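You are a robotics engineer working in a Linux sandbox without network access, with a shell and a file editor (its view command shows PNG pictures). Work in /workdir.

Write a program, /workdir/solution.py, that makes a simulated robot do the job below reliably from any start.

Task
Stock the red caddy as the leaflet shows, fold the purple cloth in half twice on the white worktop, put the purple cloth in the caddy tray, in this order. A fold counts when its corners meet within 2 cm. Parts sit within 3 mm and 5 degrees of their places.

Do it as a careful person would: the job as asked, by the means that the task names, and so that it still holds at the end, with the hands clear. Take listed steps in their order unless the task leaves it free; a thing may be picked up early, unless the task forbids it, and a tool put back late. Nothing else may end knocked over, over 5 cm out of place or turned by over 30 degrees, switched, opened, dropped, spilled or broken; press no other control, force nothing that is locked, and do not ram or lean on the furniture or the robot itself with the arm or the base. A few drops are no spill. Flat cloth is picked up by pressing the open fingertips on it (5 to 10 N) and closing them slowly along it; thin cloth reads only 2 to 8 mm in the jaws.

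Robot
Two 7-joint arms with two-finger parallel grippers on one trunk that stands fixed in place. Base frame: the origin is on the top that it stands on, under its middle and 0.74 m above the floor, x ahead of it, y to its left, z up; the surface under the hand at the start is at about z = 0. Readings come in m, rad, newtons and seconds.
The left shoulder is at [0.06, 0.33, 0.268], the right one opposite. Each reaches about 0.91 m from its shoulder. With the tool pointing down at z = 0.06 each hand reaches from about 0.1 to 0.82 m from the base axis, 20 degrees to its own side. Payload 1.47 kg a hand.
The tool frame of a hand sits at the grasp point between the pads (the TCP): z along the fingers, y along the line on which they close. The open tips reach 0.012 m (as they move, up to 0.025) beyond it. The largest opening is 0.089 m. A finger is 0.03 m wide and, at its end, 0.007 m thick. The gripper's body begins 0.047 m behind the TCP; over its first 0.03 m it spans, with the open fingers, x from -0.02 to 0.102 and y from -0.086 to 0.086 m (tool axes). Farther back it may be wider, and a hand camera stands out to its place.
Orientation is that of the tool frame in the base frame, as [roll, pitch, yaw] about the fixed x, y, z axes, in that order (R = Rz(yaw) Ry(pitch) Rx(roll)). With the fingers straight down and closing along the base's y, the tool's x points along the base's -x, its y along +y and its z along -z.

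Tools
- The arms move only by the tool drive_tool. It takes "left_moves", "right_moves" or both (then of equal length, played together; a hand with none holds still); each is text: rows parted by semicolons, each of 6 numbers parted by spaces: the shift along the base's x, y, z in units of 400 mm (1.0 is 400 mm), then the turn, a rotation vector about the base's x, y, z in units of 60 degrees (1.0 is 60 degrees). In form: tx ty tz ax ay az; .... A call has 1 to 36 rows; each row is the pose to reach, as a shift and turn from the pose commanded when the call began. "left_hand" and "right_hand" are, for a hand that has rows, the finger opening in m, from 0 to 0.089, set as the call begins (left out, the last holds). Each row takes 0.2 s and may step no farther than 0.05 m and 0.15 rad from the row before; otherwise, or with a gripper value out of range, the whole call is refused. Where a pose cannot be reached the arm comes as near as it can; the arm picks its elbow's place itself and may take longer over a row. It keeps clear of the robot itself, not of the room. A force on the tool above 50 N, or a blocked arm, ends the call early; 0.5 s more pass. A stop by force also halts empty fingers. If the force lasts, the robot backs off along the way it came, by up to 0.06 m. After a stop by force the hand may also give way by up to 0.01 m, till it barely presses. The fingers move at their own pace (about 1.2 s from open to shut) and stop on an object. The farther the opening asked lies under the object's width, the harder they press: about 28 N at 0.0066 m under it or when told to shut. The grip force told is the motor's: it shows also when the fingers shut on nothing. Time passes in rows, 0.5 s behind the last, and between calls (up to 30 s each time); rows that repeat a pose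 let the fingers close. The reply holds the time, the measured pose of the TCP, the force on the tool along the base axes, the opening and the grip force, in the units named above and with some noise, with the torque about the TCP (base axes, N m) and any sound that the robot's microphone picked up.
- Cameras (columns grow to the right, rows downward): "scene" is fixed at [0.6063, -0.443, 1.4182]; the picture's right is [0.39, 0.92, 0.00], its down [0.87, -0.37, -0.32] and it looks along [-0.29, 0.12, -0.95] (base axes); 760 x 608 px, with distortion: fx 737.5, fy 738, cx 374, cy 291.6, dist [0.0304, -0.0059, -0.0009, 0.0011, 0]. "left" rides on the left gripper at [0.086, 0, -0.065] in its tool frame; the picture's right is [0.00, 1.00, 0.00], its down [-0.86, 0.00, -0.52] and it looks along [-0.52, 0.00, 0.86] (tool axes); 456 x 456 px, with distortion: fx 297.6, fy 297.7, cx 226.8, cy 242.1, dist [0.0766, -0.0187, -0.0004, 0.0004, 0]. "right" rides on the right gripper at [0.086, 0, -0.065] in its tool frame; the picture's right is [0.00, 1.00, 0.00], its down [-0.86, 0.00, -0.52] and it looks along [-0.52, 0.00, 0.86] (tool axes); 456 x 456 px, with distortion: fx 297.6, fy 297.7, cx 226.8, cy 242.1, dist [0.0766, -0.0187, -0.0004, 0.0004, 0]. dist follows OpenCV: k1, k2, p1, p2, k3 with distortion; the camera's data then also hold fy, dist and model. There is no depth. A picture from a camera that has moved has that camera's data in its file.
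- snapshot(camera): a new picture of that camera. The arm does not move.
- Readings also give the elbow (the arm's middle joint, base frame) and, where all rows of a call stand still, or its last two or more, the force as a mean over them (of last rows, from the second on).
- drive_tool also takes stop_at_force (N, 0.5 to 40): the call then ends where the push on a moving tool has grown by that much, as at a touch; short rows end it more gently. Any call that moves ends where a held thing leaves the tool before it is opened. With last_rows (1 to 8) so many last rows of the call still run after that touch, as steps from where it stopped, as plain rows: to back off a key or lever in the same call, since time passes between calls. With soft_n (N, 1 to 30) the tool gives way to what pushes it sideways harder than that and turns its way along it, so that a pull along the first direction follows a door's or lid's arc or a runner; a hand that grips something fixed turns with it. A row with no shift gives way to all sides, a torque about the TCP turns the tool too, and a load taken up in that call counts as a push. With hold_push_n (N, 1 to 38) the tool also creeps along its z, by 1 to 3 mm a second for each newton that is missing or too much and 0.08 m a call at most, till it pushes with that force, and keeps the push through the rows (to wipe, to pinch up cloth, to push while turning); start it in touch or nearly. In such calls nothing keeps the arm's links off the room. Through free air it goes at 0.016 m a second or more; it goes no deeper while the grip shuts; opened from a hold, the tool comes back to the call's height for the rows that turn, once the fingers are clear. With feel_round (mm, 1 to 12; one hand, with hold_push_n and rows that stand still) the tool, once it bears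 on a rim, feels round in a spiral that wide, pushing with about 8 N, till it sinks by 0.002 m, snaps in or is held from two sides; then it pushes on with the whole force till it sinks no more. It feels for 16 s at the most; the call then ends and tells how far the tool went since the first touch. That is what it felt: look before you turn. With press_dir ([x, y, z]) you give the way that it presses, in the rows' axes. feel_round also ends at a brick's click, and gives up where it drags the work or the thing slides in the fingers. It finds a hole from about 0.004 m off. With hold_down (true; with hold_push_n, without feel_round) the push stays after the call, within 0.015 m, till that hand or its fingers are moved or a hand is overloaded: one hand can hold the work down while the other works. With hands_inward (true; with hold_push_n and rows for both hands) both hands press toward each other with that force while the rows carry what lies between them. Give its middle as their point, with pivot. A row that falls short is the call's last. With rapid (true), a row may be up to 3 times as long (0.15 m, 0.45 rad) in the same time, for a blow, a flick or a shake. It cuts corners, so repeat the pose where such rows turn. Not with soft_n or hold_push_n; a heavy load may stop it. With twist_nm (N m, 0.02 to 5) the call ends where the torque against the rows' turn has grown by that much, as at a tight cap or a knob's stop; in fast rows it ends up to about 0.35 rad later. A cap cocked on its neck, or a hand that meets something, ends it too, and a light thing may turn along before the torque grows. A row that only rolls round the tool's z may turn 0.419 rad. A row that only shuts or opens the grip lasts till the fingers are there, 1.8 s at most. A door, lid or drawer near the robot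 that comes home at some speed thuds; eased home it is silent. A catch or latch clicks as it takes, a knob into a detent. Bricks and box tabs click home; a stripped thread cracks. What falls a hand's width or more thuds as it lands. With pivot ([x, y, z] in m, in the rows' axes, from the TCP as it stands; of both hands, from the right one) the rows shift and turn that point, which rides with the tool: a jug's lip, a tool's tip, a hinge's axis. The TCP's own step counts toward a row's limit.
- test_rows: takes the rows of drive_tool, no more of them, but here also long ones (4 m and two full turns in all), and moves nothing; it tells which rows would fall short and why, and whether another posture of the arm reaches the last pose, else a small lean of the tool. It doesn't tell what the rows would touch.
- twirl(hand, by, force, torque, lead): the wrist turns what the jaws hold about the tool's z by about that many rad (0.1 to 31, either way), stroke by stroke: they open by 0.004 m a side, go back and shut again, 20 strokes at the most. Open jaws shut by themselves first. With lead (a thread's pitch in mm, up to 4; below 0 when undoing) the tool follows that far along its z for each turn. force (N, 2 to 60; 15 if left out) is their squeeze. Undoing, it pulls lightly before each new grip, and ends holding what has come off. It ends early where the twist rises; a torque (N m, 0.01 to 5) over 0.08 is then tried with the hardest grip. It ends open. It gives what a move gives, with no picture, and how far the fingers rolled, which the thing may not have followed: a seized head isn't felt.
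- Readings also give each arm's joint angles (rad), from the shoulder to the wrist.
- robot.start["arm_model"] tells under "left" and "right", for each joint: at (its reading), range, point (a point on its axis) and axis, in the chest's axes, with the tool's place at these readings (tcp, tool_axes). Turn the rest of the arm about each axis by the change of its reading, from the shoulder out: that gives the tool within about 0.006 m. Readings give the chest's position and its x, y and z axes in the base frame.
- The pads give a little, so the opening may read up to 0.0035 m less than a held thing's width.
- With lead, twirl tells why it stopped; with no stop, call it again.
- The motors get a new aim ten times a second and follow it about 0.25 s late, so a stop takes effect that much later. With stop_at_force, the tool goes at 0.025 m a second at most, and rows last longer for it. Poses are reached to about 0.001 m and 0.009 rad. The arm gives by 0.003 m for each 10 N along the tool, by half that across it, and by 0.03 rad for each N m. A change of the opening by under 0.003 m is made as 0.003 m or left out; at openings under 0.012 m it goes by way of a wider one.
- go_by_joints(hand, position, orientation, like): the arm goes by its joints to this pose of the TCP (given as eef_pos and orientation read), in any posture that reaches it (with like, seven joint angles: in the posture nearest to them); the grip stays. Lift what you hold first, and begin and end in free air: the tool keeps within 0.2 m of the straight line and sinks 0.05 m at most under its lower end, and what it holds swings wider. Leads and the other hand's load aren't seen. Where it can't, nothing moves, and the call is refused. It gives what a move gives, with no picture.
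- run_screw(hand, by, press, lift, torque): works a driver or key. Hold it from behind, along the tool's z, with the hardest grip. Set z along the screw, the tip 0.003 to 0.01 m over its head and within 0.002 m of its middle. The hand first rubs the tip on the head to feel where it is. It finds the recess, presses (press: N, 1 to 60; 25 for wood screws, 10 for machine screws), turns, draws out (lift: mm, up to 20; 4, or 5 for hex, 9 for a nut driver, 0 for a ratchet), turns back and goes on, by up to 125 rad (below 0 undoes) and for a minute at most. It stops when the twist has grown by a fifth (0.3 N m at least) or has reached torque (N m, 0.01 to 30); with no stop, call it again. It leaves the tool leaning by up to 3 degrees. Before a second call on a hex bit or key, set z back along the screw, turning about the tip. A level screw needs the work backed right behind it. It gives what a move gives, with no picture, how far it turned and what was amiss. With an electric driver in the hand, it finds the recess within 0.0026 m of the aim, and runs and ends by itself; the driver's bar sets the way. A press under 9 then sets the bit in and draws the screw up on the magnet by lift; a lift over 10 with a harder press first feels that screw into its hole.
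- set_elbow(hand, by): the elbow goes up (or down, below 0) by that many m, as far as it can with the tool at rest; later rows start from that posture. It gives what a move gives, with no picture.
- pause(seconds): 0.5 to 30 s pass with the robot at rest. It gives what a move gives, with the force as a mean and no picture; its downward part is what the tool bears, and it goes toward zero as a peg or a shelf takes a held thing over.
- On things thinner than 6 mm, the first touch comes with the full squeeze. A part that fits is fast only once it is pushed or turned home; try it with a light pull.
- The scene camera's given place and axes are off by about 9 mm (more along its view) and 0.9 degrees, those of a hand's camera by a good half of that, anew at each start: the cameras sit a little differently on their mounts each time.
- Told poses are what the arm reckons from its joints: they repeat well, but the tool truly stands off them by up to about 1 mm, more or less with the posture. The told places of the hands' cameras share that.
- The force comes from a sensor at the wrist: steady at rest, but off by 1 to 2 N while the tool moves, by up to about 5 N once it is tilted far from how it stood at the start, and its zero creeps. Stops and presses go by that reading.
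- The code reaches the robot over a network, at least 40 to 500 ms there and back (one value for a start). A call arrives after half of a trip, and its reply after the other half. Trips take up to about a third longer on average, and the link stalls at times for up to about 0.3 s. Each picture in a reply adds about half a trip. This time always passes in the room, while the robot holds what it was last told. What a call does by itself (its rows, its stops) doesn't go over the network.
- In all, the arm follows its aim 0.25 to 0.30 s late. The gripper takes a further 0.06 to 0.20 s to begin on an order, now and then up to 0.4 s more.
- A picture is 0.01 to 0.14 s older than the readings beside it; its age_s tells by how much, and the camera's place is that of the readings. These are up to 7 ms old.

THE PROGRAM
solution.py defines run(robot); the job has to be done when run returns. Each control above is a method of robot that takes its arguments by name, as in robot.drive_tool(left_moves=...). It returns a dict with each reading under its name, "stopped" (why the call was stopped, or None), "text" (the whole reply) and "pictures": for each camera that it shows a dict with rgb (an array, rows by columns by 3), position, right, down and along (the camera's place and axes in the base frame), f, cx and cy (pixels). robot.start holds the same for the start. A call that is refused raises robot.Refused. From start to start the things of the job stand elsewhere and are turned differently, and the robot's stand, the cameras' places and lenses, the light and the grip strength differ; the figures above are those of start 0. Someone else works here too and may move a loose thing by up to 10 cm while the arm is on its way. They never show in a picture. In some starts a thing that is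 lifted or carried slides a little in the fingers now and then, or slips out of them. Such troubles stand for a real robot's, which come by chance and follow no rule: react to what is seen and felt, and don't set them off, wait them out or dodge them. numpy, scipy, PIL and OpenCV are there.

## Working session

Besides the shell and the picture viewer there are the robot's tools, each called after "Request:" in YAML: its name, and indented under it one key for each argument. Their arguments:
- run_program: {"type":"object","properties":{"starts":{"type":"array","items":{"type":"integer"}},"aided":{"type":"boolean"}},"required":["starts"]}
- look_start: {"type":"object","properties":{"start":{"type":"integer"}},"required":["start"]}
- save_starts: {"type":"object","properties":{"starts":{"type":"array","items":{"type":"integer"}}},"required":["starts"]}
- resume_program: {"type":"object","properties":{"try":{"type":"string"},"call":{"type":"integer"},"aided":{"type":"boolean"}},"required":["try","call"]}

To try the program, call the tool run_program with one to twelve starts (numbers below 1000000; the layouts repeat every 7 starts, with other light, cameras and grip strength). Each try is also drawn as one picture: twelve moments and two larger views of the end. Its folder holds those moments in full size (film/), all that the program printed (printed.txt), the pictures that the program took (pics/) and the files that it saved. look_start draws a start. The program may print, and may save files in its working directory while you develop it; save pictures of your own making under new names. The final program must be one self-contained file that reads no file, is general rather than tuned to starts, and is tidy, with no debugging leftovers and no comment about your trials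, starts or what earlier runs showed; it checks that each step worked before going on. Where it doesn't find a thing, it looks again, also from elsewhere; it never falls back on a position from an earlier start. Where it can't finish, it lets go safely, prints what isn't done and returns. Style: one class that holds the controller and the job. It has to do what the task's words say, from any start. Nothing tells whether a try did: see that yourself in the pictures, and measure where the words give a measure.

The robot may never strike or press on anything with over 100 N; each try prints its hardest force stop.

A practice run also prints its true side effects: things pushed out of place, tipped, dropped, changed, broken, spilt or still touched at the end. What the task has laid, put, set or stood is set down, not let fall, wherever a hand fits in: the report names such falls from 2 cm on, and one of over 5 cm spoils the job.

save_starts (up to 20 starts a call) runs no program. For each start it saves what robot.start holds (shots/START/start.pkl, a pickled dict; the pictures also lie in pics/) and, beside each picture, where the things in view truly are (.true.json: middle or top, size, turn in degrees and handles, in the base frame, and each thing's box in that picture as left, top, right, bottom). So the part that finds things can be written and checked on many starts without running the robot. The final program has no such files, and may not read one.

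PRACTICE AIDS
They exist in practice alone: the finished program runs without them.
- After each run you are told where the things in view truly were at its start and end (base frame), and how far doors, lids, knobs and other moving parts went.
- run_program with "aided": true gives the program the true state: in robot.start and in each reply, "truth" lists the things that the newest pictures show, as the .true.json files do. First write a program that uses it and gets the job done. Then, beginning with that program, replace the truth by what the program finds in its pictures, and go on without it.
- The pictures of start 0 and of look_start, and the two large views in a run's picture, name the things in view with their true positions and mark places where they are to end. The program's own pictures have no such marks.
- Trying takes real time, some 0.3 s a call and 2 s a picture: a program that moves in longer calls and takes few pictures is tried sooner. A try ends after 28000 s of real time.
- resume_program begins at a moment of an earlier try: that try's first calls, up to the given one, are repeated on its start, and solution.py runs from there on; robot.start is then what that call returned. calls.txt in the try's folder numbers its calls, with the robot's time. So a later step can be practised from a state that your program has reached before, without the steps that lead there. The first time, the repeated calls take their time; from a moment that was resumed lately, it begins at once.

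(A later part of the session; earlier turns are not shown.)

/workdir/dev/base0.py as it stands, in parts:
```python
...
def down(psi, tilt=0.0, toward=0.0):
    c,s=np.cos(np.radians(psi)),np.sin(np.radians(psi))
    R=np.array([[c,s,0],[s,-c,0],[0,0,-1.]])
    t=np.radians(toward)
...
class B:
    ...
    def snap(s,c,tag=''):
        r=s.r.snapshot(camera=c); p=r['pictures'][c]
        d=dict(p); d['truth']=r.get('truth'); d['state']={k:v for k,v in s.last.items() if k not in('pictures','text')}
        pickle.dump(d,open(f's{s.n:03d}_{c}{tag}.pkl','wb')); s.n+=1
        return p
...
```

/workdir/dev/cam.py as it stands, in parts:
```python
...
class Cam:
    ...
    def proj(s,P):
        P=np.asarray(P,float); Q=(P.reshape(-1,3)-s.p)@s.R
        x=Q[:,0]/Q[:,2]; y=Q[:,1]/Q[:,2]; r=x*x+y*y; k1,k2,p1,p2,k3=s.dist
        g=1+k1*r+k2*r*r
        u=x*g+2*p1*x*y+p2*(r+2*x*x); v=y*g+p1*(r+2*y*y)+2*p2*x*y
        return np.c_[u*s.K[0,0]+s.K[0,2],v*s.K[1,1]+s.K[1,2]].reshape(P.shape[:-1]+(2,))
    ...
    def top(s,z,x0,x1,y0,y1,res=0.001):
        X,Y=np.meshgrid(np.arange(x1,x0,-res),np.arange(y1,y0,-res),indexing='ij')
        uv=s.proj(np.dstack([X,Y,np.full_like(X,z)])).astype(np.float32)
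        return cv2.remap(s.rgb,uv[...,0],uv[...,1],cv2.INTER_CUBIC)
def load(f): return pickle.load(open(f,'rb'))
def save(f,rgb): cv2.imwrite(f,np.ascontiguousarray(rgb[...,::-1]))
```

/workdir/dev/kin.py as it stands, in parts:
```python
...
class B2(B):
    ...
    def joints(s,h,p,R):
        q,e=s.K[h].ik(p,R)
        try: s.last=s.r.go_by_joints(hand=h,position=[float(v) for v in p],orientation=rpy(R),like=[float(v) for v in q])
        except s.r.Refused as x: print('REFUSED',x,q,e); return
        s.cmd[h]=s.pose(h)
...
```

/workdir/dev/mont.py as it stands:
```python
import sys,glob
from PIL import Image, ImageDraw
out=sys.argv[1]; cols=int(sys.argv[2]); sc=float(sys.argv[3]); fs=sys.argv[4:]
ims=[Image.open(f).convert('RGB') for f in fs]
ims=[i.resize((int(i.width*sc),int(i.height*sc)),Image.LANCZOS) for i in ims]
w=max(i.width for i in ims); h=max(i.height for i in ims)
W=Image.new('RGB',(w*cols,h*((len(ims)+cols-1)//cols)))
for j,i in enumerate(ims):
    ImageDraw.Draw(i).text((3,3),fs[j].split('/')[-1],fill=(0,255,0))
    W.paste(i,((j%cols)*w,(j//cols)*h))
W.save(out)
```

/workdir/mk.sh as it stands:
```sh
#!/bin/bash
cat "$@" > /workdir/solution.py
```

View /workdir/v/a.png

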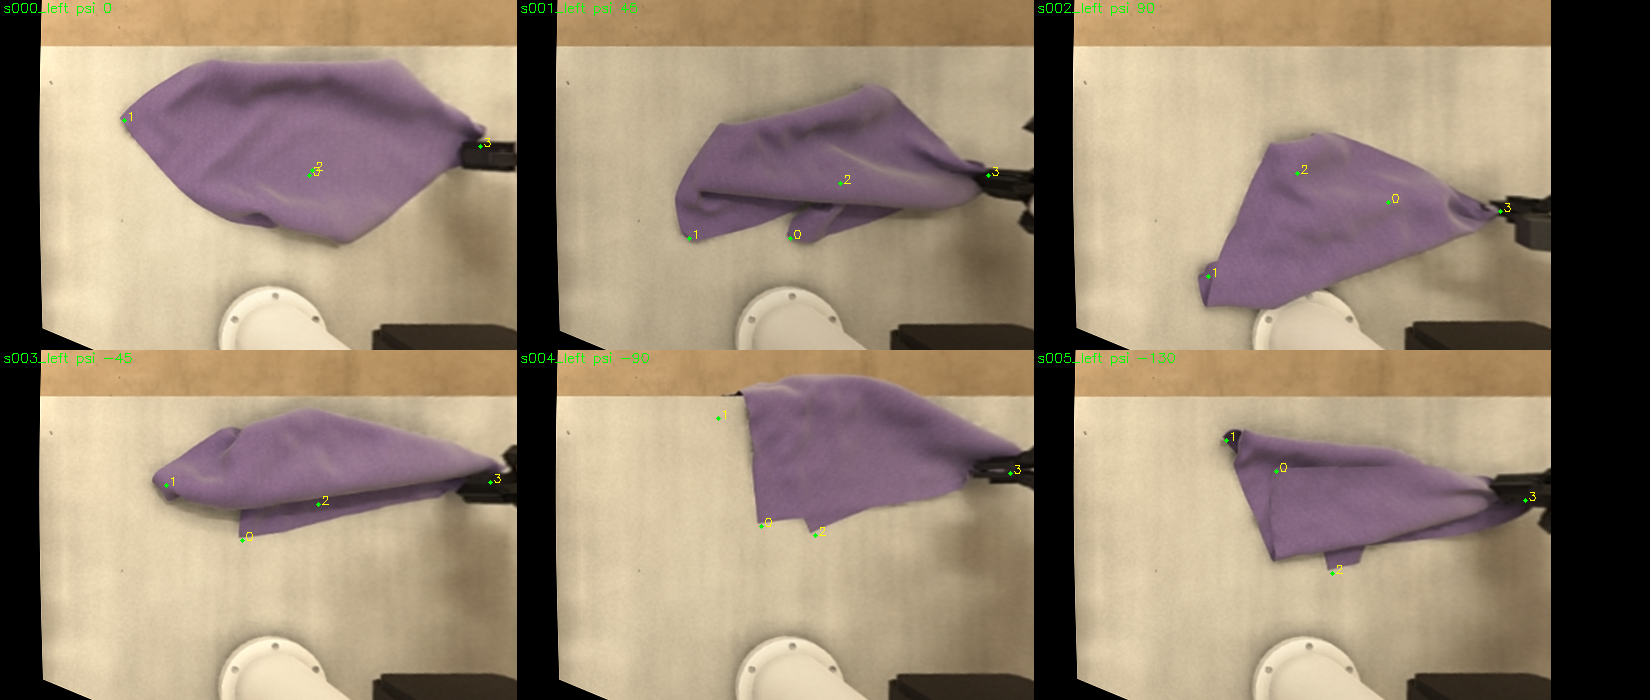

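```bash
cd /workdir; cat > /tmp/t.py <<'EOF'
exec(open('dev/cam.py').read())
from scipy.optimize import least_squares
cal=np.array([-0.0005,-0.0019,0.0034-0.001,0.0087,-0.0057,0.0092])
out=[]
def side(c,x,y):
    d=np.array([x,y,0])-c.p; d[2]=0; d/=np.linalg.norm(d); t=np.array([d[1],-d[0],0])
    Z,U=np.meshgrid(np.arange(0.16,-0.03,-0.0003),np.arange(-0.04,0.04,0.0003),indexing='ij')
    uv=c.proj(np.array([x,y,0])+U[...,None]*t+Z[...,None]*np.array([0,0,1])).astype(np.float32)
    im=cv2.remap(c.rgb,uv[...,0],uv[...,1],cv2.INTER_CUBIC)
    for z in np.arange(0,0.15,0.01): im[int(round((0.16-z)/0.0003)),::6]=(0,255,0) if round(z*100)%5 else (255,0,255)
    return im
for s,names in [(2,['cleaner can','marking crayon']),(3,['marking crayon','pocket lamp']),(4,['cleaner can']),(5,['pocket lamp'])]:
    d=load(f'shots/{s}/start.pkl'); c=Cam(d['pictures']['scene'])
    import json
    for t in json.load(open(f'shots/{s}/pics/000_scene.true.json'))['things']:
        if t['name'] in names: out.append(side(c,*t['centre'][:2]))
o2=[]
for f,n in [('s000',(0.204,-0.557)),('s006',(0.173,-0.39)),('s009',(0.205,-0.682)),('s012',(0.367,-0.449))]:
    c=Cam(load(f'runs/005_start3/{f}_right.pkl')); o2.append(side(c,*n))
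c=Cam(load('runs/004_start5/s008_right.pkl'),cal); o2+= [side(c,0.207,-0.451),side(c,0.339,-0.518)]
save('v/a.png',np.vstack([np.hstack(out),np.hstack(o2)]))
EOF
python3 /tmp/t.py
```

```text
(no output)
```

View /workdir/v/a.png

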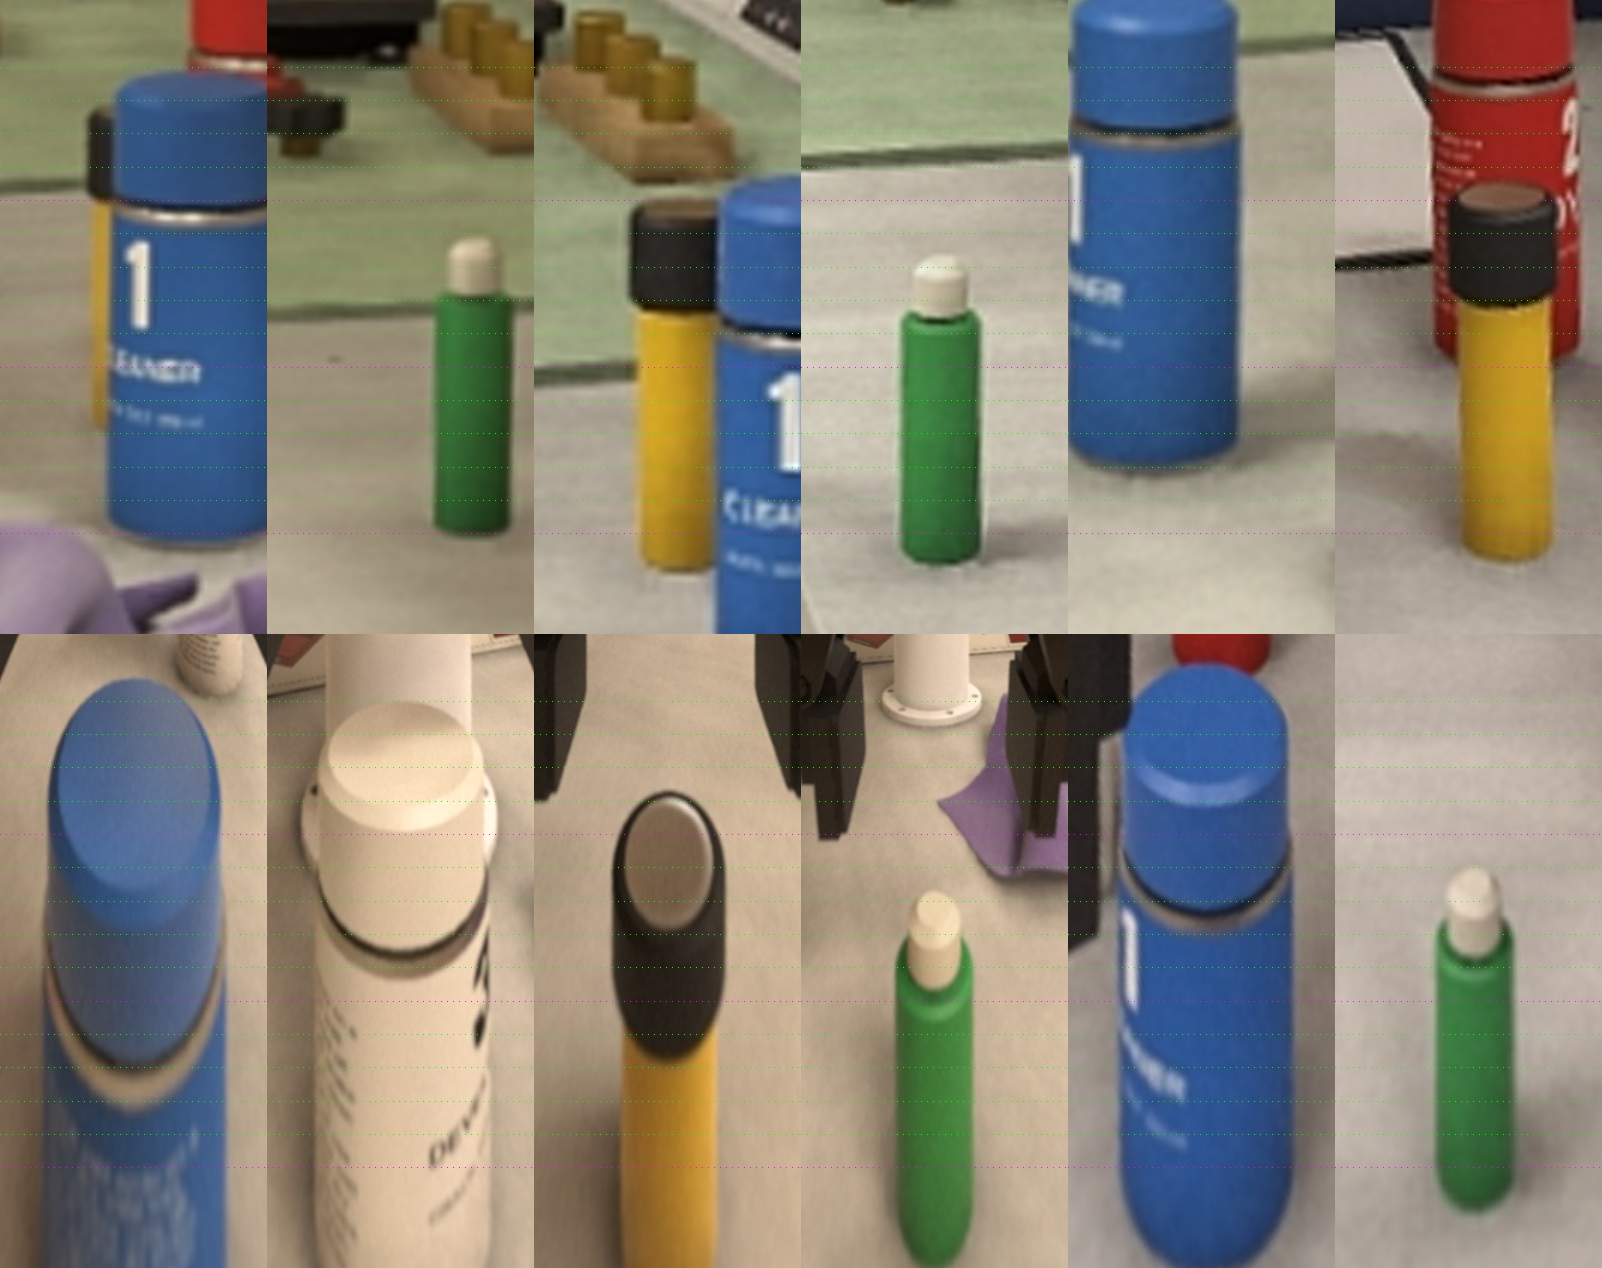

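```bash
cd /workdir; cat > /tmp/t.py <<'EOF'
exec(open('dev/cam.py').read())
cal=np.array([-0.0005,-0.0019,0.0034-0.001,0.0087,-0.0057,0.0092])
rows=[]
for z in (0.10,0.115,0.13):
    r=[]
    for f in ['s009','s010','s012']:
        im=Cam(load(f'runs/004_start5/{f}_right.pkl'),cal).top(z,-0.08,0.1,-0.08,0.08,0.0006)
        im=(255*(im/255.)**0.55).astype(np.uint8)
        for k in np.arange(-0.08,0.1,0.02): im[min(im.shape[0]-1,int((0.1-k)/0.0006)),::5]=(0,255,0) if abs(k)>1e-6 else (255,0,0)
        im[::5,133]=(255,0,0); r.append(im)
    rows.append(np.hstack(r))
save('v/a.png',np.vstack(rows))
EOF
python3 /tmp/t.py
```

```text
(no output)
```

View /workdir/v/a.png

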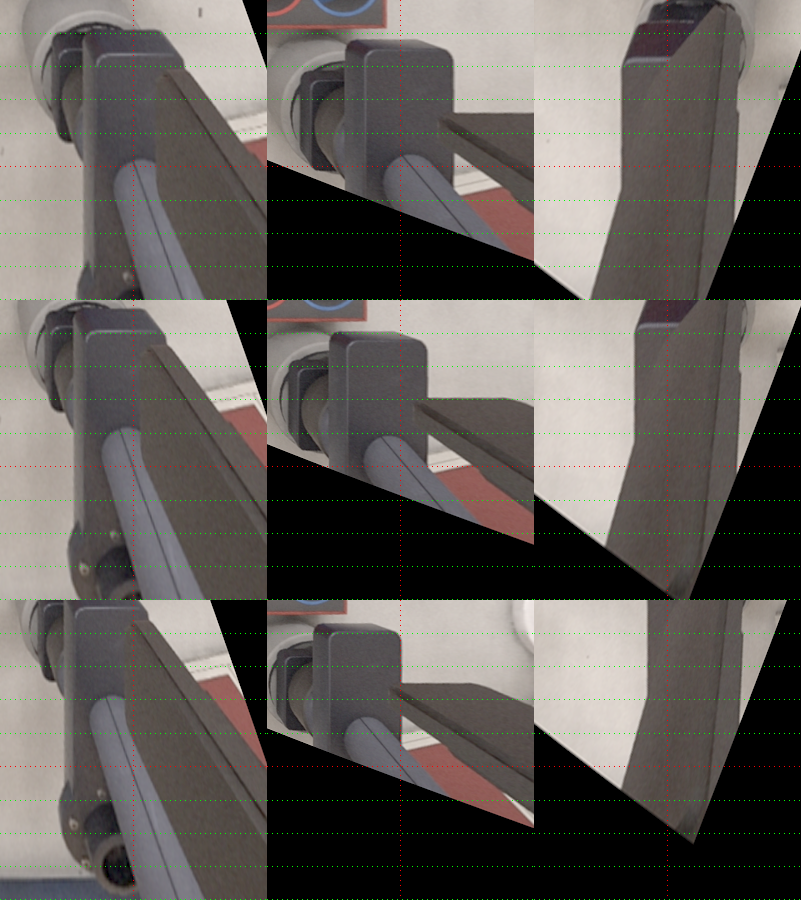

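```bash
cd /workdir; cat >> dev/kin.py <<'EOF'
    def test(s,ways):
        a={}
        for h,L in ways.items():
            p0,R0=s.cmd[h]
            a[h+'_moves']='; '.join(' '.join(f'{v:.5f}' for v in np.r_[(np.array(p)-p0)/0.4,Rot.from_matrix(R@R0.T).as_rotvec()/np.radians(60)]) for p,R in L)
        t=s.r.test_rows(**a)['text']
        if 'short' not in t: return 'ok'
        import re
        return ('A' if 'other arm' in t else 'B' if 'body' in t else 'S' if 'itself' in t else '?')+'/'.join(re.findall(r'short by ([\d.]+)',t))+('' if re.search('other arm|body',t) else t[t.find('('):][:60])
EOF
cat > dev/e6.py <<'EOF'
def run(robot):
    b=B2(robot)
    b.joints('right',[0.25,-0.6,0.33],down(-55))
    for az in (-30,):
      b.joints('right',[0.06+0.22*np.cos(np.radians(az)),-0.33+0.22*np.sin(np.radians(az)),0.28],down(az,20,az))
      for z in (0.10,0.028):
        for t in (0,12,22,32):
            print('own',z,t,[(r,b.test({'right':[([0.06+r*np.cos(np.radians(az)),-0.33+r*np.sin(np.radians(az)),z],down(az,t,az))]})) for r in (0.1,0.12,0.14,0.17,0.2,0.23)])
    for park,psi0 in (([0.2,0.86,0.35],75),([0.6,0.45,0.35],10)):
        b.joints('left',park,down(psi0)); print(b.last['left_joint angles'])
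        b.joints('right',[0.2,0.15,0.25],down(50))
        for t in (0,10,20,30):
            print('crayon',t,[(psi,b.test({'right':[([0.107,0.2045,0.15],down(psi,t,psi)),([0.107,0.2045,0.075],down(psi,t,psi))]})) for psi in (30,45,60,70,80)])
        b.joints('right',[0.2,0.15,0.25],down(-50))
        for t in (0,-10):
            print('crayon',t,[(psi,b.test({'right':[([0.107,0.2045,0.15],down(psi,t,psi)),([0.107,0.2045,0.085],down(psi,t,psi))]})) for psi in (-60,-75,-90)])
        b.snap('scene')
EOF
./mk.sh dev/base0.py dev/model.py dev/kin.py dev/e6.py
```

```text
(no output)
```

Request:
run_program:
  starts: [0]

```text
start 0: the program ran to its end; ended at 59 s after 110 calls; force stops 0; side effects: none; picture: runs/008_start0/film.png
truly, at the start (base frame, m): cleaner can middle [0.195, -0.527, 0.067], turned 83.0 degrees; dye can middle [0.066, -0.681, 0.067], turned 103.0 degrees; developer can middle [0.158, -0.412, 0.067], turned 142.0 degrees; pocket lamp middle [0.324, -0.622, 0.052], turned 75.0 degrees; marking crayon middle [0.267, -0.491, 0.043], turned 96.0 degrees; purple cloth middle [0.227, -0.266, 0.019], its own corners [[0.198, -0.319, 0.001], [0.143, -0.22, 0.001], [0.334, -0.243, 0.001], [0.223, -0.389, 0.002]], 28% lying open; caddy tray top [0.255, 0.095, 0.004], turned 90.0 degrees; clipboard middle [-0.148, -0.73, 0.009], turned 94.0 degrees; red caddy middle [0.217, 0.095, 0.021], turned 90.0 degrees
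truly, at the end (base frame, m): cleaner can middle [0.195, -0.527, 0.067], turned 83.0 degrees; dye can middle [0.066, -0.681, 0.067], turned 103.0 degrees; developer can middle [0.158, -0.412, 0.067], turned 142.0 degrees; pocket lamp middle [0.324, -0.622, 0.052], turned 75.0 degrees; marking crayon middle [0.267, -0.491, 0.043], turned 96.0 degrees; purple cloth middle [0.227, -0.266, 0.019], its own corners [[0.198, -0.319, 0.001], [0.143, -0.22, 0.001], [0.334, -0.243, 0.001], [0.223, -0.389, 0.002]], 28% lying open; white worktop top [0.044, -0.24, 0.0], turned 90.0 degrees; caddy tray top [0.255, 0.095, 0.004], turned 90.0 degrees; red caddy middle [0.217, 0.095, 0.021], turned 90.0 degrees
own 0.1 0 [(0.1, '?0.039(row 1: joint 4 at its end (1 is at the shoulder); short by '), (0.12, '?0.011(row 1: joint 2, 4 at its end (1 is at the shoulder); short '), (0.14, 'ok'), (0.17, 'ok'), (0.2, 'ok'), (0.23, 'ok')]
own 0.1 12 [(0.1, 'B0.011'), (0.12, 'ok'), (0.14, 'ok'), (0.17, 'ok'), (0.2, 'ok'), (0.23, 'ok')]
own 0.1 22 [(0.1, 'ok'), (0.12, 'ok'), (0.14, 'ok'), (0.17, 'ok'), (0.2, 'ok'), (0.23, 'ok')]
own 0.1 32 [(0.1, 'ok'), (0.12, 'ok'), (0.14, 'ok'), (0.17, 'ok'), (0.2, 'ok'), (0.23, 'ok')]
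own 0.028 0 [(0.1, '?0.063(row 1: joint 2, 4 at its end (1 is at the shoulder); short '), (0.12, '?0.05(row 1: joint 2, 4 at its end (1 is at the shoulder); short '), (0.14, '?0.039(row 1: joint 4 at its end (1 is at the shoulder); short by '), (0.17, 'B0.02'), (0.2, 'ok'), (0.23, 'ok')]
own 0.028 12 [(0.1, '?0.022(row 1: joint 4 at its end (1 is at the shoulder); short by '), (0.12, 'ok'), (0.14, 'ok'), (0.17, 'ok'), (0.2, 'ok'), (0.23, 'ok')]
own 0.028 22 [(0.1, 'ok'), (0.12, 'ok'), (0.14, 'ok'), (0.17, 'ok'), (0.2, 'ok'), (0.23, 'ok')]
own 0.028 32 [(0.1, 'ok'), (0.12, 'ok'), (0.14, 'ok'), (0.17, 'ok'), (0.2, 'ok'), (0.23, 'ok')]
[-1.257, 0.26, -0.07, 1.363, 0.021, 1.517, -0.014]
crayon 0 [(30, 'A0.055'), (45, 'A0.032'), (60, 'A0.055'), (70, 'A0.067'), (80, 'A0.076')]
crayon 10 [(30, 'A0.066'), (45, 'A0.029'), (60, 'A0.055'), (70, 'A0.067'), (80, 'A0.076')]
crayon 20 [(30, 'A0.072'), (45, 'A0.061'), (60, 'A0.055'), (70, 'A0.067'), (80, 'A0.077')]
crayon 30 [(30, 'A0.075'), (45, 'A0.07'), (60, 'A0.06'), (70, 'A0.067'), (80, 'A0.078')]
crayon 0 [(-60, 'A0.017'), (-75, 'A0.018'), (-90, 'A0.028')]
crayon -10 [(-60, 'A0.043'), (-75, 'A0.05'), (-90, 'A0.056')]
[-0.213, 0.276, -0.003, 1.342, 0.0, 1.52, -0.044]
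crayon 0 [(30, 'A0.144'), (45, 'A0.144'), (60, 'A0.144'), (70, 'A0.144'), (80, 'A0.144')]
crayon 10 [(30, 'A0.144'), (45, 'A0.144'), (60, 'A0.144'), (70, 'A0.144'), (80, 'A0.144')]
crayon 20 [(30, 'A0.144'), (45, 'A0.144'), (60, 'A0.144'), (70, 'A0.144'), (80, 'A0.143')]
crayon 30 [(30, 'A0.143'), (45, 'A0.144'), (60, 'A0.144'), (70, 'A0.143'), (80, 'A0.143')]
crayon 0 [(-60, 'A0.101'), (-75, 'A0.102'), (-90, 'A0.103')]
crayon -10 [(-60, 'A0.107'), (-75, 'A0.109'), (-90, 'A0.108')]
```

```bash
cd /workdir; ls; ls dev runs; cat dev/base0.py dev/kin.py dev/cam.py; cat mk.sh show.sh
```

```text
dev
mk.sh
pics
runs
shots
show.sh
solution.py
start0
v
dev:
base0.py
cam.py
e1.py
e2.py
e3.py
e4.py
e5.py
e6.py
kin.py
model.py
mont.py
tops.py

runs:
002_start1
003_start5
004_start5
005_start3
006_start3
007_start3
008_start0
import numpy as np, cv2, pickle, time
from scipy.spatial.transform import Rotation as Rot
np.set_printoptions(precision=4, suppress=True, linewidth=160)
def down(psi, tilt=0.0, toward=0.0):
    c,s=np.cos(np.radians(psi)),np.sin(np.radians(psi))
    R=np.array([[c,s,0],[s,-c,0],[0,0,-1.]])
    t=np.radians(toward)
    return Rot.from_rotvec(np.radians(tilt)*np.array([-np.sin(t),np.cos(t),0])).as_matrix()@R
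class B:
    def __init__(s,robot):
        s.r=robot; s.last=robot.start; s.n=0; s.log=[]
        s.cmd={h:s.pose(h) for h in('left','right')}
    def pose(s,h):
        return np.array(s.last[h+'_eef_pos']),Rot.from_euler('xyz',s.last[h+'_orientation']).as_matrix()
    def snap(s,c,tag=''):
        r=s.r.snapshot(camera=c); p=r['pictures'][c]
        d=dict(p); d['truth']=r.get('truth'); d['state']={k:v for k,v in s.last.items() if k not in('pictures','text')}
        pickle.dump(d,open(f's{s.n:03d}_{c}{tag}.pkl','wb')); s.n+=1
        return p
    def cloth(s,r=None):
        for t in (r or s.last).get('truth') or []:
            if t['name']=='purple cloth': return t
    def path(s,ways,step=0.045,turn=0.14,grip={},hold=0,quiet=True,**kw):
        # ways: {hand:[(p,R),...]}
        rows={h:[] for h in ways}; cur={h:s.cmd[h] for h in ways}
        for k in range(len(next(iter(ways.values())))):
            n=1; seg={}
            for h in ways:
                p,R=ways[h][k]; p=np.array(p,float); R=cur[h][1] if R is None else R
                rv=Rot.from_matrix(R@cur[h][1].T).as_rotvec(); seg[h]=(cur[h][0],p-cur[h][0],cur[h][1],rv)
                n=max(n,int(np.ceil(np.linalg.norm(p-cur[h][0])/step)),int(np.ceil(np.linalg.norm(rv)/turn))); cur[h]=(p,R)
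            for h in ways:
                p0,d,R0,rv=seg[h]
                rows[h]+=[(p0+d*i/n,Rot.from_rotvec(rv*i/n).as_matrix()@R0) for i in range(1,n+1)]
        for h in rows: rows[h]+=[rows[h][-1]]*hold
        N=len(next(iter(rows.values())))
        for a in range(0,N,36):
            args=dict(kw)
            for h in rows:
                p0,R0=s.cmd[h]; prev=np.zeros(3); L=[]
                for p,R in rows[h][a:a+36]:
                    rv=Rot.from_matrix(R@R0.T).as_rotvec(); n=np.linalg.norm(rv)
                    if n>1e-6:
                        alt=rv-2*np.pi*rv/n
                        if np.linalg.norm(alt-prev)<np.linalg.norm(rv-prev): rv=alt
                    prev=rv
                    L.append(' '.join(f'{v:.5f}' for v in np.r_[(p-p0)/0.4,rv/np.radians(60)]))
                args[h+'_moves']='; '.join(L)
                if h in grip: args[h+'_hand']=grip[h]
            t=time.time()
            s.last=s.r.drive_tool(**args)
            for h in rows:
                s.cmd[h]=rows[h][a:a+36][-1]
                if s.last['stopped'] or 'hold_push_n' in kw or 'soft_n' in kw: s.cmd[h]=s.pose(h)
                if not quiet or s.last["stopped"] or "out of reach" in s.last["text"]: print(f"t={s.last['time_s']:.1f} {h} to {rows[h][a:a+36][-1][0]} at {s.last[h+'_eef_pos']} rot_err {np.linalg.norm(Rot.from_matrix(s.pose(h)[1]@rows[h][a:a+36][-1][1].T).as_rotvec()):.3f} F {s.last[h+'_ft_force']} w {s.last[h+'_width']} q {s.last[h+'_joint angles']} stop {str(s.last["stopped"])[:30]}")
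            if s.last['stopped']: break
        return s.last
    def go(s,h,p,R=None,w=None,**kw):
        return s.path({h:[(p,R)]},grip={} if w is None else {h:w},**kw)
    def grip(s,h,w,**kw):
        return s.go(h,s.cmd[h][0],w=w,**kw)
class Kin:
    def __init__(s,model,chest):
        s.at=np.array(model['at']); s.rng=np.array(model['range'])
        s.pt=np.array(model['point'])+chest; s.ax=np.array(model['axis'],float); s.ax/=np.linalg.norm(s.ax,axis=1)[:,None]
        s.tcp=np.array(model['tcp'])+chest; s.R=Rot.from_matrix(np.array(model['tool_axes']).T).as_matrix()
        s.sign=np.sign(s.ax[0,2])
    def fk(s,q):
        R=np.eye(3); t=np.zeros(3); P=[];A=[]
        for i in range(7):
            p=R@s.pt[i]+t; a=R@s.ax[i]; P.append(p);A.append(a)
            Q=cv2.Rodrigues(a*(q[i]-s.at[i]))[0]
            R=Q@R; t=Q@(t-p)+p
        return R@s.tcp+t,R@s.R,np.array(P),np.array(A)
    def ik(s,p,R,q0=None):
        p=np.array(p,float)
        w=p-0.247*R[:,2]-s.pt[0]; az=np.arctan2(w[1],w[0])
        if q0 is None:
            q=np.array([az*s.sign,-0.3,0,2.0,0,1.4,0.])
            psi=np.arctan2(R[1,0],R[0,0]); q[6]=((az-psi)*s.sign+np.pi)%(2*np.pi)-np.pi
        else: q=np.array(q0,float)
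        for it in range(60):
            t,Q,P,A=s.fk(q)
            e=np.r_[p-t,0.3*cv2.Rodrigues(R@Q.T)[0].ravel(),-0.3*q[2]]
            if np.linalg.norm(e)<1e-4: break
            J=np.vstack([np.cross(A,t-P).T,0.3*A.T,0.3*np.eye(7)[2]])
            d=np.linalg.solve(J.T@J+1e-4*np.eye(7),J.T@e)
            q=np.clip(q+d*min(1,0.5/np.abs(d).max()),s.rng[:,0],s.rng[:,1])
        return q,np.linalg.norm(e)
def rpy(R): return [float(v) for v in Rot.from_matrix(R).as_euler('xyz')]
def look_pose(eye,target,up):
    # tool pose whose camera sits at eye and looks at target; 'up' is the picture's up
    al=np.array(target,float)-eye; al/=np.linalg.norm(al)
    rt=np.cross(al,up); rt/=np.linalg.norm(rt); dn=np.cross(al,rt)
    C=np.array([[0,1,0],[-0.8556,0,-0.5177],[-0.5177,0,0.8556]])
    R=Rot.from_matrix(np.array([rt,dn,al]).T@C).as_matrix()
    return np.array(eye)-R@[0.086,0,-0.065],R
class B2(B):
    def __init__(s,robot):
        B.__init__(s,robot)
        s.K={h:Kin(robot.start['arm_model'][h],np.array(robot.start['chest position'])) for h in('left','right')} if 'arm_model' in robot.start else {h:Kin(m,np.array([0,0,0.268])) for h,m in MODEL.items()}
    def joints(s,h,p,R):
        q,e=s.K[h].ik(p,R)
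        try: s.last=s.r.go_by_joints(hand=h,position=[float(v) for v in p],orientation=rpy(R),like=[float(v) for v in q])
        except s.r.Refused as x: print('REFUSED',x,q,e); return
        s.cmd[h]=s.pose(h)
        if s.last["stopped"]: print(f"t={s.last["time_s"]:.1f} J {h} {np.array(p)} like {q} e {e:.3f} at {s.last[h+'_eef_pos']} q {s.last[h+'_joint angles']} {s.last['stopped']}")
    def truth(s,tag='',cam='scene'):
        r=s.r.snapshot(camera=cam); t=s.cloth(r)
        if t is None: print(tag,'no cloth'); return
        c=np.array(t['own_corners']); print(tag,'CLOTH',t['own_corners'],'open',t['lies_open'],'top',t['top_z'],'sides',np.linalg.norm(c-np.roll(c,-1,0),axis=1),{k:v for k,v in t.items() if k not in('name','own_corners','lies_open','top_z','box','corners')})
        return c
    def see(s,cam,tag=''):
        r=s.r.snapshot(camera=cam); p=r['pictures'][cam]; t=s.cloth(r)
        d=dict(p); d['truth']=r.get('truth'); d['tag']=tag; d['state']={k:v for k,v in s.last.items() if k not in('pictures','text')}
        pickle.dump(d,open(f's{s.n:03d}_{cam}.pkl','wb')); s.n+=1
        if t: print(tag,'CLOTH',t['own_corners'],'open',t['lies_open'],'top',t['top_z']); return np.array(t['own_corners'])
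    def test(s,ways):
        a={}
        for h,L in ways.items():
            p0,R0=s.cmd[h]
            a[h+'_moves']='; '.join(' '.join(f'{v:.5f}' for v in np.r_[(np.array(p)-p0)/0.4,Rot.from_matrix(R@R0.T).as_rotvec()/np.radians(60)]) for p,R in L)
        t=s.r.test_rows(**a)['text']
        if 'short' not in t: return 'ok'
        import re
        return ('A' if 'other arm' in t else 'B' if 'body' in t else 'S' if 'itself' in t else '?')+'/'.join(re.findall(r'short by ([\d.]+)',t))+('' if re.search('other arm|body',t) else t[t.find('('):][:60])
import numpy as np, cv2, pickle, glob
from scipy.spatial.transform import Rotation as Rot
np.set_printoptions(precision=4, suppress=True, linewidth=160)
class Cam:
    def __init__(s,d,cal=np.zeros(6)):
        s.rgb=d['rgb']; s.K=np.array([[d['f'],0,d['cx']],[0,d['fy'],d['cy']],[0,0,1]]); s.dist=np.array(d['dist'],float)
        R=Rot.from_matrix(np.array([d['right'],d['down'],d['along']]).T).as_matrix()
        s.p=np.array(d['position'])+R@cal[:3]; s.R=R@Rot.from_rotvec(cal[3:]).as_matrix()
    def proj(s,P):
        P=np.asarray(P,float); Q=(P.reshape(-1,3)-s.p)@s.R
        x=Q[:,0]/Q[:,2]; y=Q[:,1]/Q[:,2]; r=x*x+y*y; k1,k2,p1,p2,k3=s.dist
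        g=1+k1*r+k2*r*r
        u=x*g+2*p1*x*y+p2*(r+2*x*x); v=y*g+p1*(r+2*y*y)+2*p2*x*y
        return np.c_[u*s.K[0,0]+s.K[0,2],v*s.K[1,1]+s.K[1,2]].reshape(P.shape[:-1]+(2,))
    def rays(s,uv):
        n=cv2.undistortPoints(np.asarray(uv,float).reshape(-1,1,2),s.K,s.dist).reshape(-1,2)
        d=np.c_[n,np.ones(len(n))]@s.R.T
        return d/np.linalg.norm(d,axis=1)[:,None]
    def plane(s,uv,z):
        d=s.rays(uv); return s.p+d*((z-s.p[2])/d[:,2])[:,None]
    def top(s,z,x0,x1,y0,y1,res=0.001):
        X,Y=np.meshgrid(np.arange(x1,x0,-res),np.arange(y1,y0,-res),indexing='ij')
        uv=s.proj(np.dstack([X,Y,np.full_like(X,z)])).astype(np.float32)
        return cv2.remap(s.rgb,uv[...,0],uv[...,1],cv2.INTER_CUBIC)
def load(f): return pickle.load(open(f,'rb'))
def save(f,rgb): cv2.imwrite(f,np.ascontiguousarray(rgb[...,::-1]))
#!/bin/bash
cat "$@" > /workdir/solution.py
#!/bin/bash
# montage of the newest run's pictures
d=${3:-$(ls -d /workdir/runs/* | tail -1)}; cd $d/pics; echo $d
python3 /workdir/dev/mont.py /workdir/v/a.png ${1:-3} ${2:-0.75} $(ls *.png | grep -v ^000)
```

```bash
cd /workdir; cat dev/model.py | head -c 3000; echo; cat dev/e3.py; cat dev/e6.py; cat dev/tops.py
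```

```text
MODEL={'left': {'at': [0.55484, 0.25447, 0.22061, 1.67569, -0.05899, 1.21789, -2.35253], 'range': [[-3.05433, 3.05433], [-2.02458, 2.05949], [-3.05433, 3.05433], [-0.05236, 3.15905], [-3.05433, 3.05433], [-1.65806, 3.10669], [-3.05433, 3.05433]], 'point': [[0.06, 0.33, 0.0], [0.06, 0.33, 0.0], [0.1227, 0.2911, 0.2836], [0.1588, 0.2553, 0.2707], [0.4073, 0.0114, 0.2249], [0.4073, 0.0114, 0.2249], [0.4608, -0.0425, 0.1279]], 'axis': [[0.0, 0.0, -1.0], [0.5268, 0.85, 0.0], [-0.214, 0.1326, -0.9678], [0.6941, 0.7178, -0.0551], [-0.6611, 0.6659, 0.3457], [0.7097, 0.7045, 0.0002], [-0.0001, -0.0001, 1.0]], 'slides': [False, False, False, False, False, False, False], 'tcp': [0.4609, -0.0425, -0.0219], 'tool_axes': [[-1.0, -0.0001, -0.0001], [-0.0001, 1.0, 0.0001], [0.0001, 0.0001, -1.0]]}, 'right': {'at': [-1.53153, -0.26093, -0.01658, 2.15339, -0.00471, 1.24913, 1.59506], 'range': [[-3.05433, 3.05433], [-2.02458, 2.05949], [-3.05433, 3.05433], [-0.05236, 3.15905], [-3.05433, 3.05433], [-1.65806, 3.10669], [-3.05433, 3.05433]], 'point': [[0.06, -0.33, 0.0], [0.06, -0.33, 0.0], [0.057, -0.2545, 0.2831], [0.0582, -0.3052, 0.2967], [0.0664, -0.6545, 0.2619], [0.0664, -0.6545, 0.2619], [0.0683, -0.7305, 0.1649]], 'axis': [[0.0, 0.0, 1.0], [0.9992, 0.0392, 0.0], [-0.0101, 0.2578, 0.9662], [0.9997, 0.0233, 0.0043], [0.0234, -0.9484, -0.3161], [0.9997, 0.0248, -0.0002], [-0.0002, -0.0001, -1.0]], 'slides': [False, False, False, False, False, False, False], 'tcp': [0.0683, -0.7305, 0.0151], 'tool_axes': [[-1.0, -0.0005, 0.0002], [-0.0005, 1.0, -0.0001], [-0.0002, -0.0001, -1.0]]}}

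PARTS=[('cleaner can',0.134,0.052,-0.0035,0.016),('dye can',0.134,0.052,0.0575,0.016),('developer can',0.134,0.052,0.1565,0.016),('pocket lamp',0.104,0.034,0.107,0.004),('marking crayon',0.086,0.024,0.2045,0.005)]
def run(robot):
    b=B2(robot)
    T={t['name']:t for t in robot.start['truth']}
    b.joints('left',[0.3,0.5,0.3],down(0))
    b.joints('right',[0.25,-0.6,0.33],down(-55))
    T.update({t['name']:t for t in robot.snapshot(camera='right')['truth']})
    for name,H,D,sy,dep in PARTS:
        c=np.array(T[name]['centre'][:2]); d=c-[0.06,-0.33]; r=np.linalg.norm(d); az=np.degrees(np.arctan2(d[1],d[0]))
        t=0 if r>0.24 else 12 if r>0.19 else 22
        if name=='marking crayon': t=max(t,12)
        R=down(az,t,az); off=-R[:,2]*0.008; off[2]=0
        p=np.r_[c,H-dep]+off
        up=p+[0,0,0.16]; 
        if r<0.22: up[:2]+=d/r*0.04
        b.joints('right',up,R)
        b.go('right',p+[0,0,0.06],R,w=min(0.089,D+0.025))
        b.snap('right')
        b.go('right',p,R,step=0.02)
        b.grip('right',0.0,hold=3); print(b.last['right_gripper_force'])
        b.path({'right':[(p+[0,0,0.06],R),(up,R)]},step=0.03)
        b.snap('right')
        R=down(90,t,90); off=-R[:,2]*0.008; off[2]=0
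        s=np.array([0.107,sy,H-dep])+off
        b.joints('right',s+[0.06,0,0.17],R)
        b.path({'right':[(s+[0,0,0.15],R),(s+[0,0,0.052],R)]},step=0.03,hold=2)
        b.snap('right')
        b.go('right',s+[0,0,0.0],R,step=0.005,stop_at_force=5)
        print(b.last['text'])
        b.grip('right',D+0.012,hold=3)
        b.path({'right':[(s+[0,0,0.07],R),(s+[0.08,0,0.15],R)]})
        print([t for t in robot.snapshot(camera='right')['truth'] if t['name']==name])
    b.joints('right',[0.35,-0.3,0.3],down(0))
    b.grip('right',0.089)
    b.snap('right')
def run(robot):
    b=B2(robot)
    b.joints('right',[0.25,-0.6,0.33],down(-55))
    for az in (-30,):
      b.joints('right',[0.06+0.22*np.cos(np.radians(az)),-0.33+0.22*np.sin(np.radians(az)),0.28],down(az,20,az))
      for z in (0.10,0.028):
        for t in (0,12,22,32):
            print('own',z,t,[(r,b.test({'right':[([0.06+r*np.cos(np.radians(az)),-0.33+r*np.sin(np.radians(az)),z],down(az,t,az))]})) for r in (0.1,0.12,0.14,0.17,0.2,0.23)])
    for park,psi0 in (([0.2,0.86,0.35],75),([0.6,0.45,0.35],10)):
        b.joints('left',park,down(psi0)); print(b.last['left_joint angles'])
        b.joints('right',[0.2,0.15,0.25],down(50))
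        for t in (0,10,20,30):
            print('crayon',t,[(psi,b.test({'right':[([0.107,0.2045,0.15],down(psi,t,psi)),([0.107,0.2045,0.075],down(psi,t,psi))]})) for psi in (30,45,60,70,80)])
        b.joints('right',[0.2,0.15,0.25],down(-50))
        for t in (0,-10):
            print('crayon',t,[(psi,b.test({'right':[([0.107,0.2045,0.15],down(psi,t,psi)),([0.107,0.2045,0.085],down(psi,t,psi))]})) for psi in (-60,-75,-90)])
        b.snap('scene')
import sys,os
exec(open('/workdir/dev/cam.py').read())
d=sys.argv[1] if len(sys.argv)>1 and sys.argv[1]!='-' else sorted(glob.glob('/workdir/runs/*'))[-1]
box=[float(v) for v in sys.argv[2:6]] if len(sys.argv)>5 else [0.05,0.47,-0.62,0.0]
res=float(sys.argv[6]) if len(sys.argv)>6 else 0.0012
out=[]
for f in sorted(glob.glob(d+'/s*.pkl')):
    p=load(f); c=Cam(p); tag=p.get('tag','')
    if tag.startswith('raw'):
        im=cv2.resize(c.rgb,None,fx=(box[1]-box[0])/res/c.rgb.shape[0],fy=(box[1]-box[0])/res/c.rgb.shape[0],interpolation=cv2.INTER_AREA); pr=lambda k:c.proj(k)*im.shape[0]/c.rgb.shape[0]
    else:
        im=c.top(0.002,*box,res); pr=lambda k:np.c_[box[3]-c.plane(c.proj(k),0.002)[:,1],box[1]-c.plane(c.proj(k),0.002)[:,0]]/res
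    for t in p.get('truth') or []:
        if t['name']=='purple cloth':
            for i,q in enumerate(pr(np.array(t['own_corners']))):
                if np.abs(q).max()<1e4:
                    cv2.circle(im,tuple(int(v) for v in q),2,(0,255,0),-1); cv2.putText(im,str(i),(int(q[0])+3,int(q[1])),0,0.4,(255,255,0))
    cv2.putText(im,os.path.basename(f)[:-4]+' '+tag,(3,12),0,0.45,(0,255,0)); out.append(im)
h=max(i.shape[0] for i in out); W=1650; rows=[]; cur=np.zeros((h,W,3),np.uint8); x=0
for im in out:
    if x+im.shape[1]>W: rows.append(cur); cur=np.zeros((h,W,3),np.uint8); x=0
    cur[:im.shape[0],x:x+im.shape[1]]=im; x+=im.shape[1]
rows.append(cur); save('/workdir/v/a.png',np.vstack(rows)); print(d)
```

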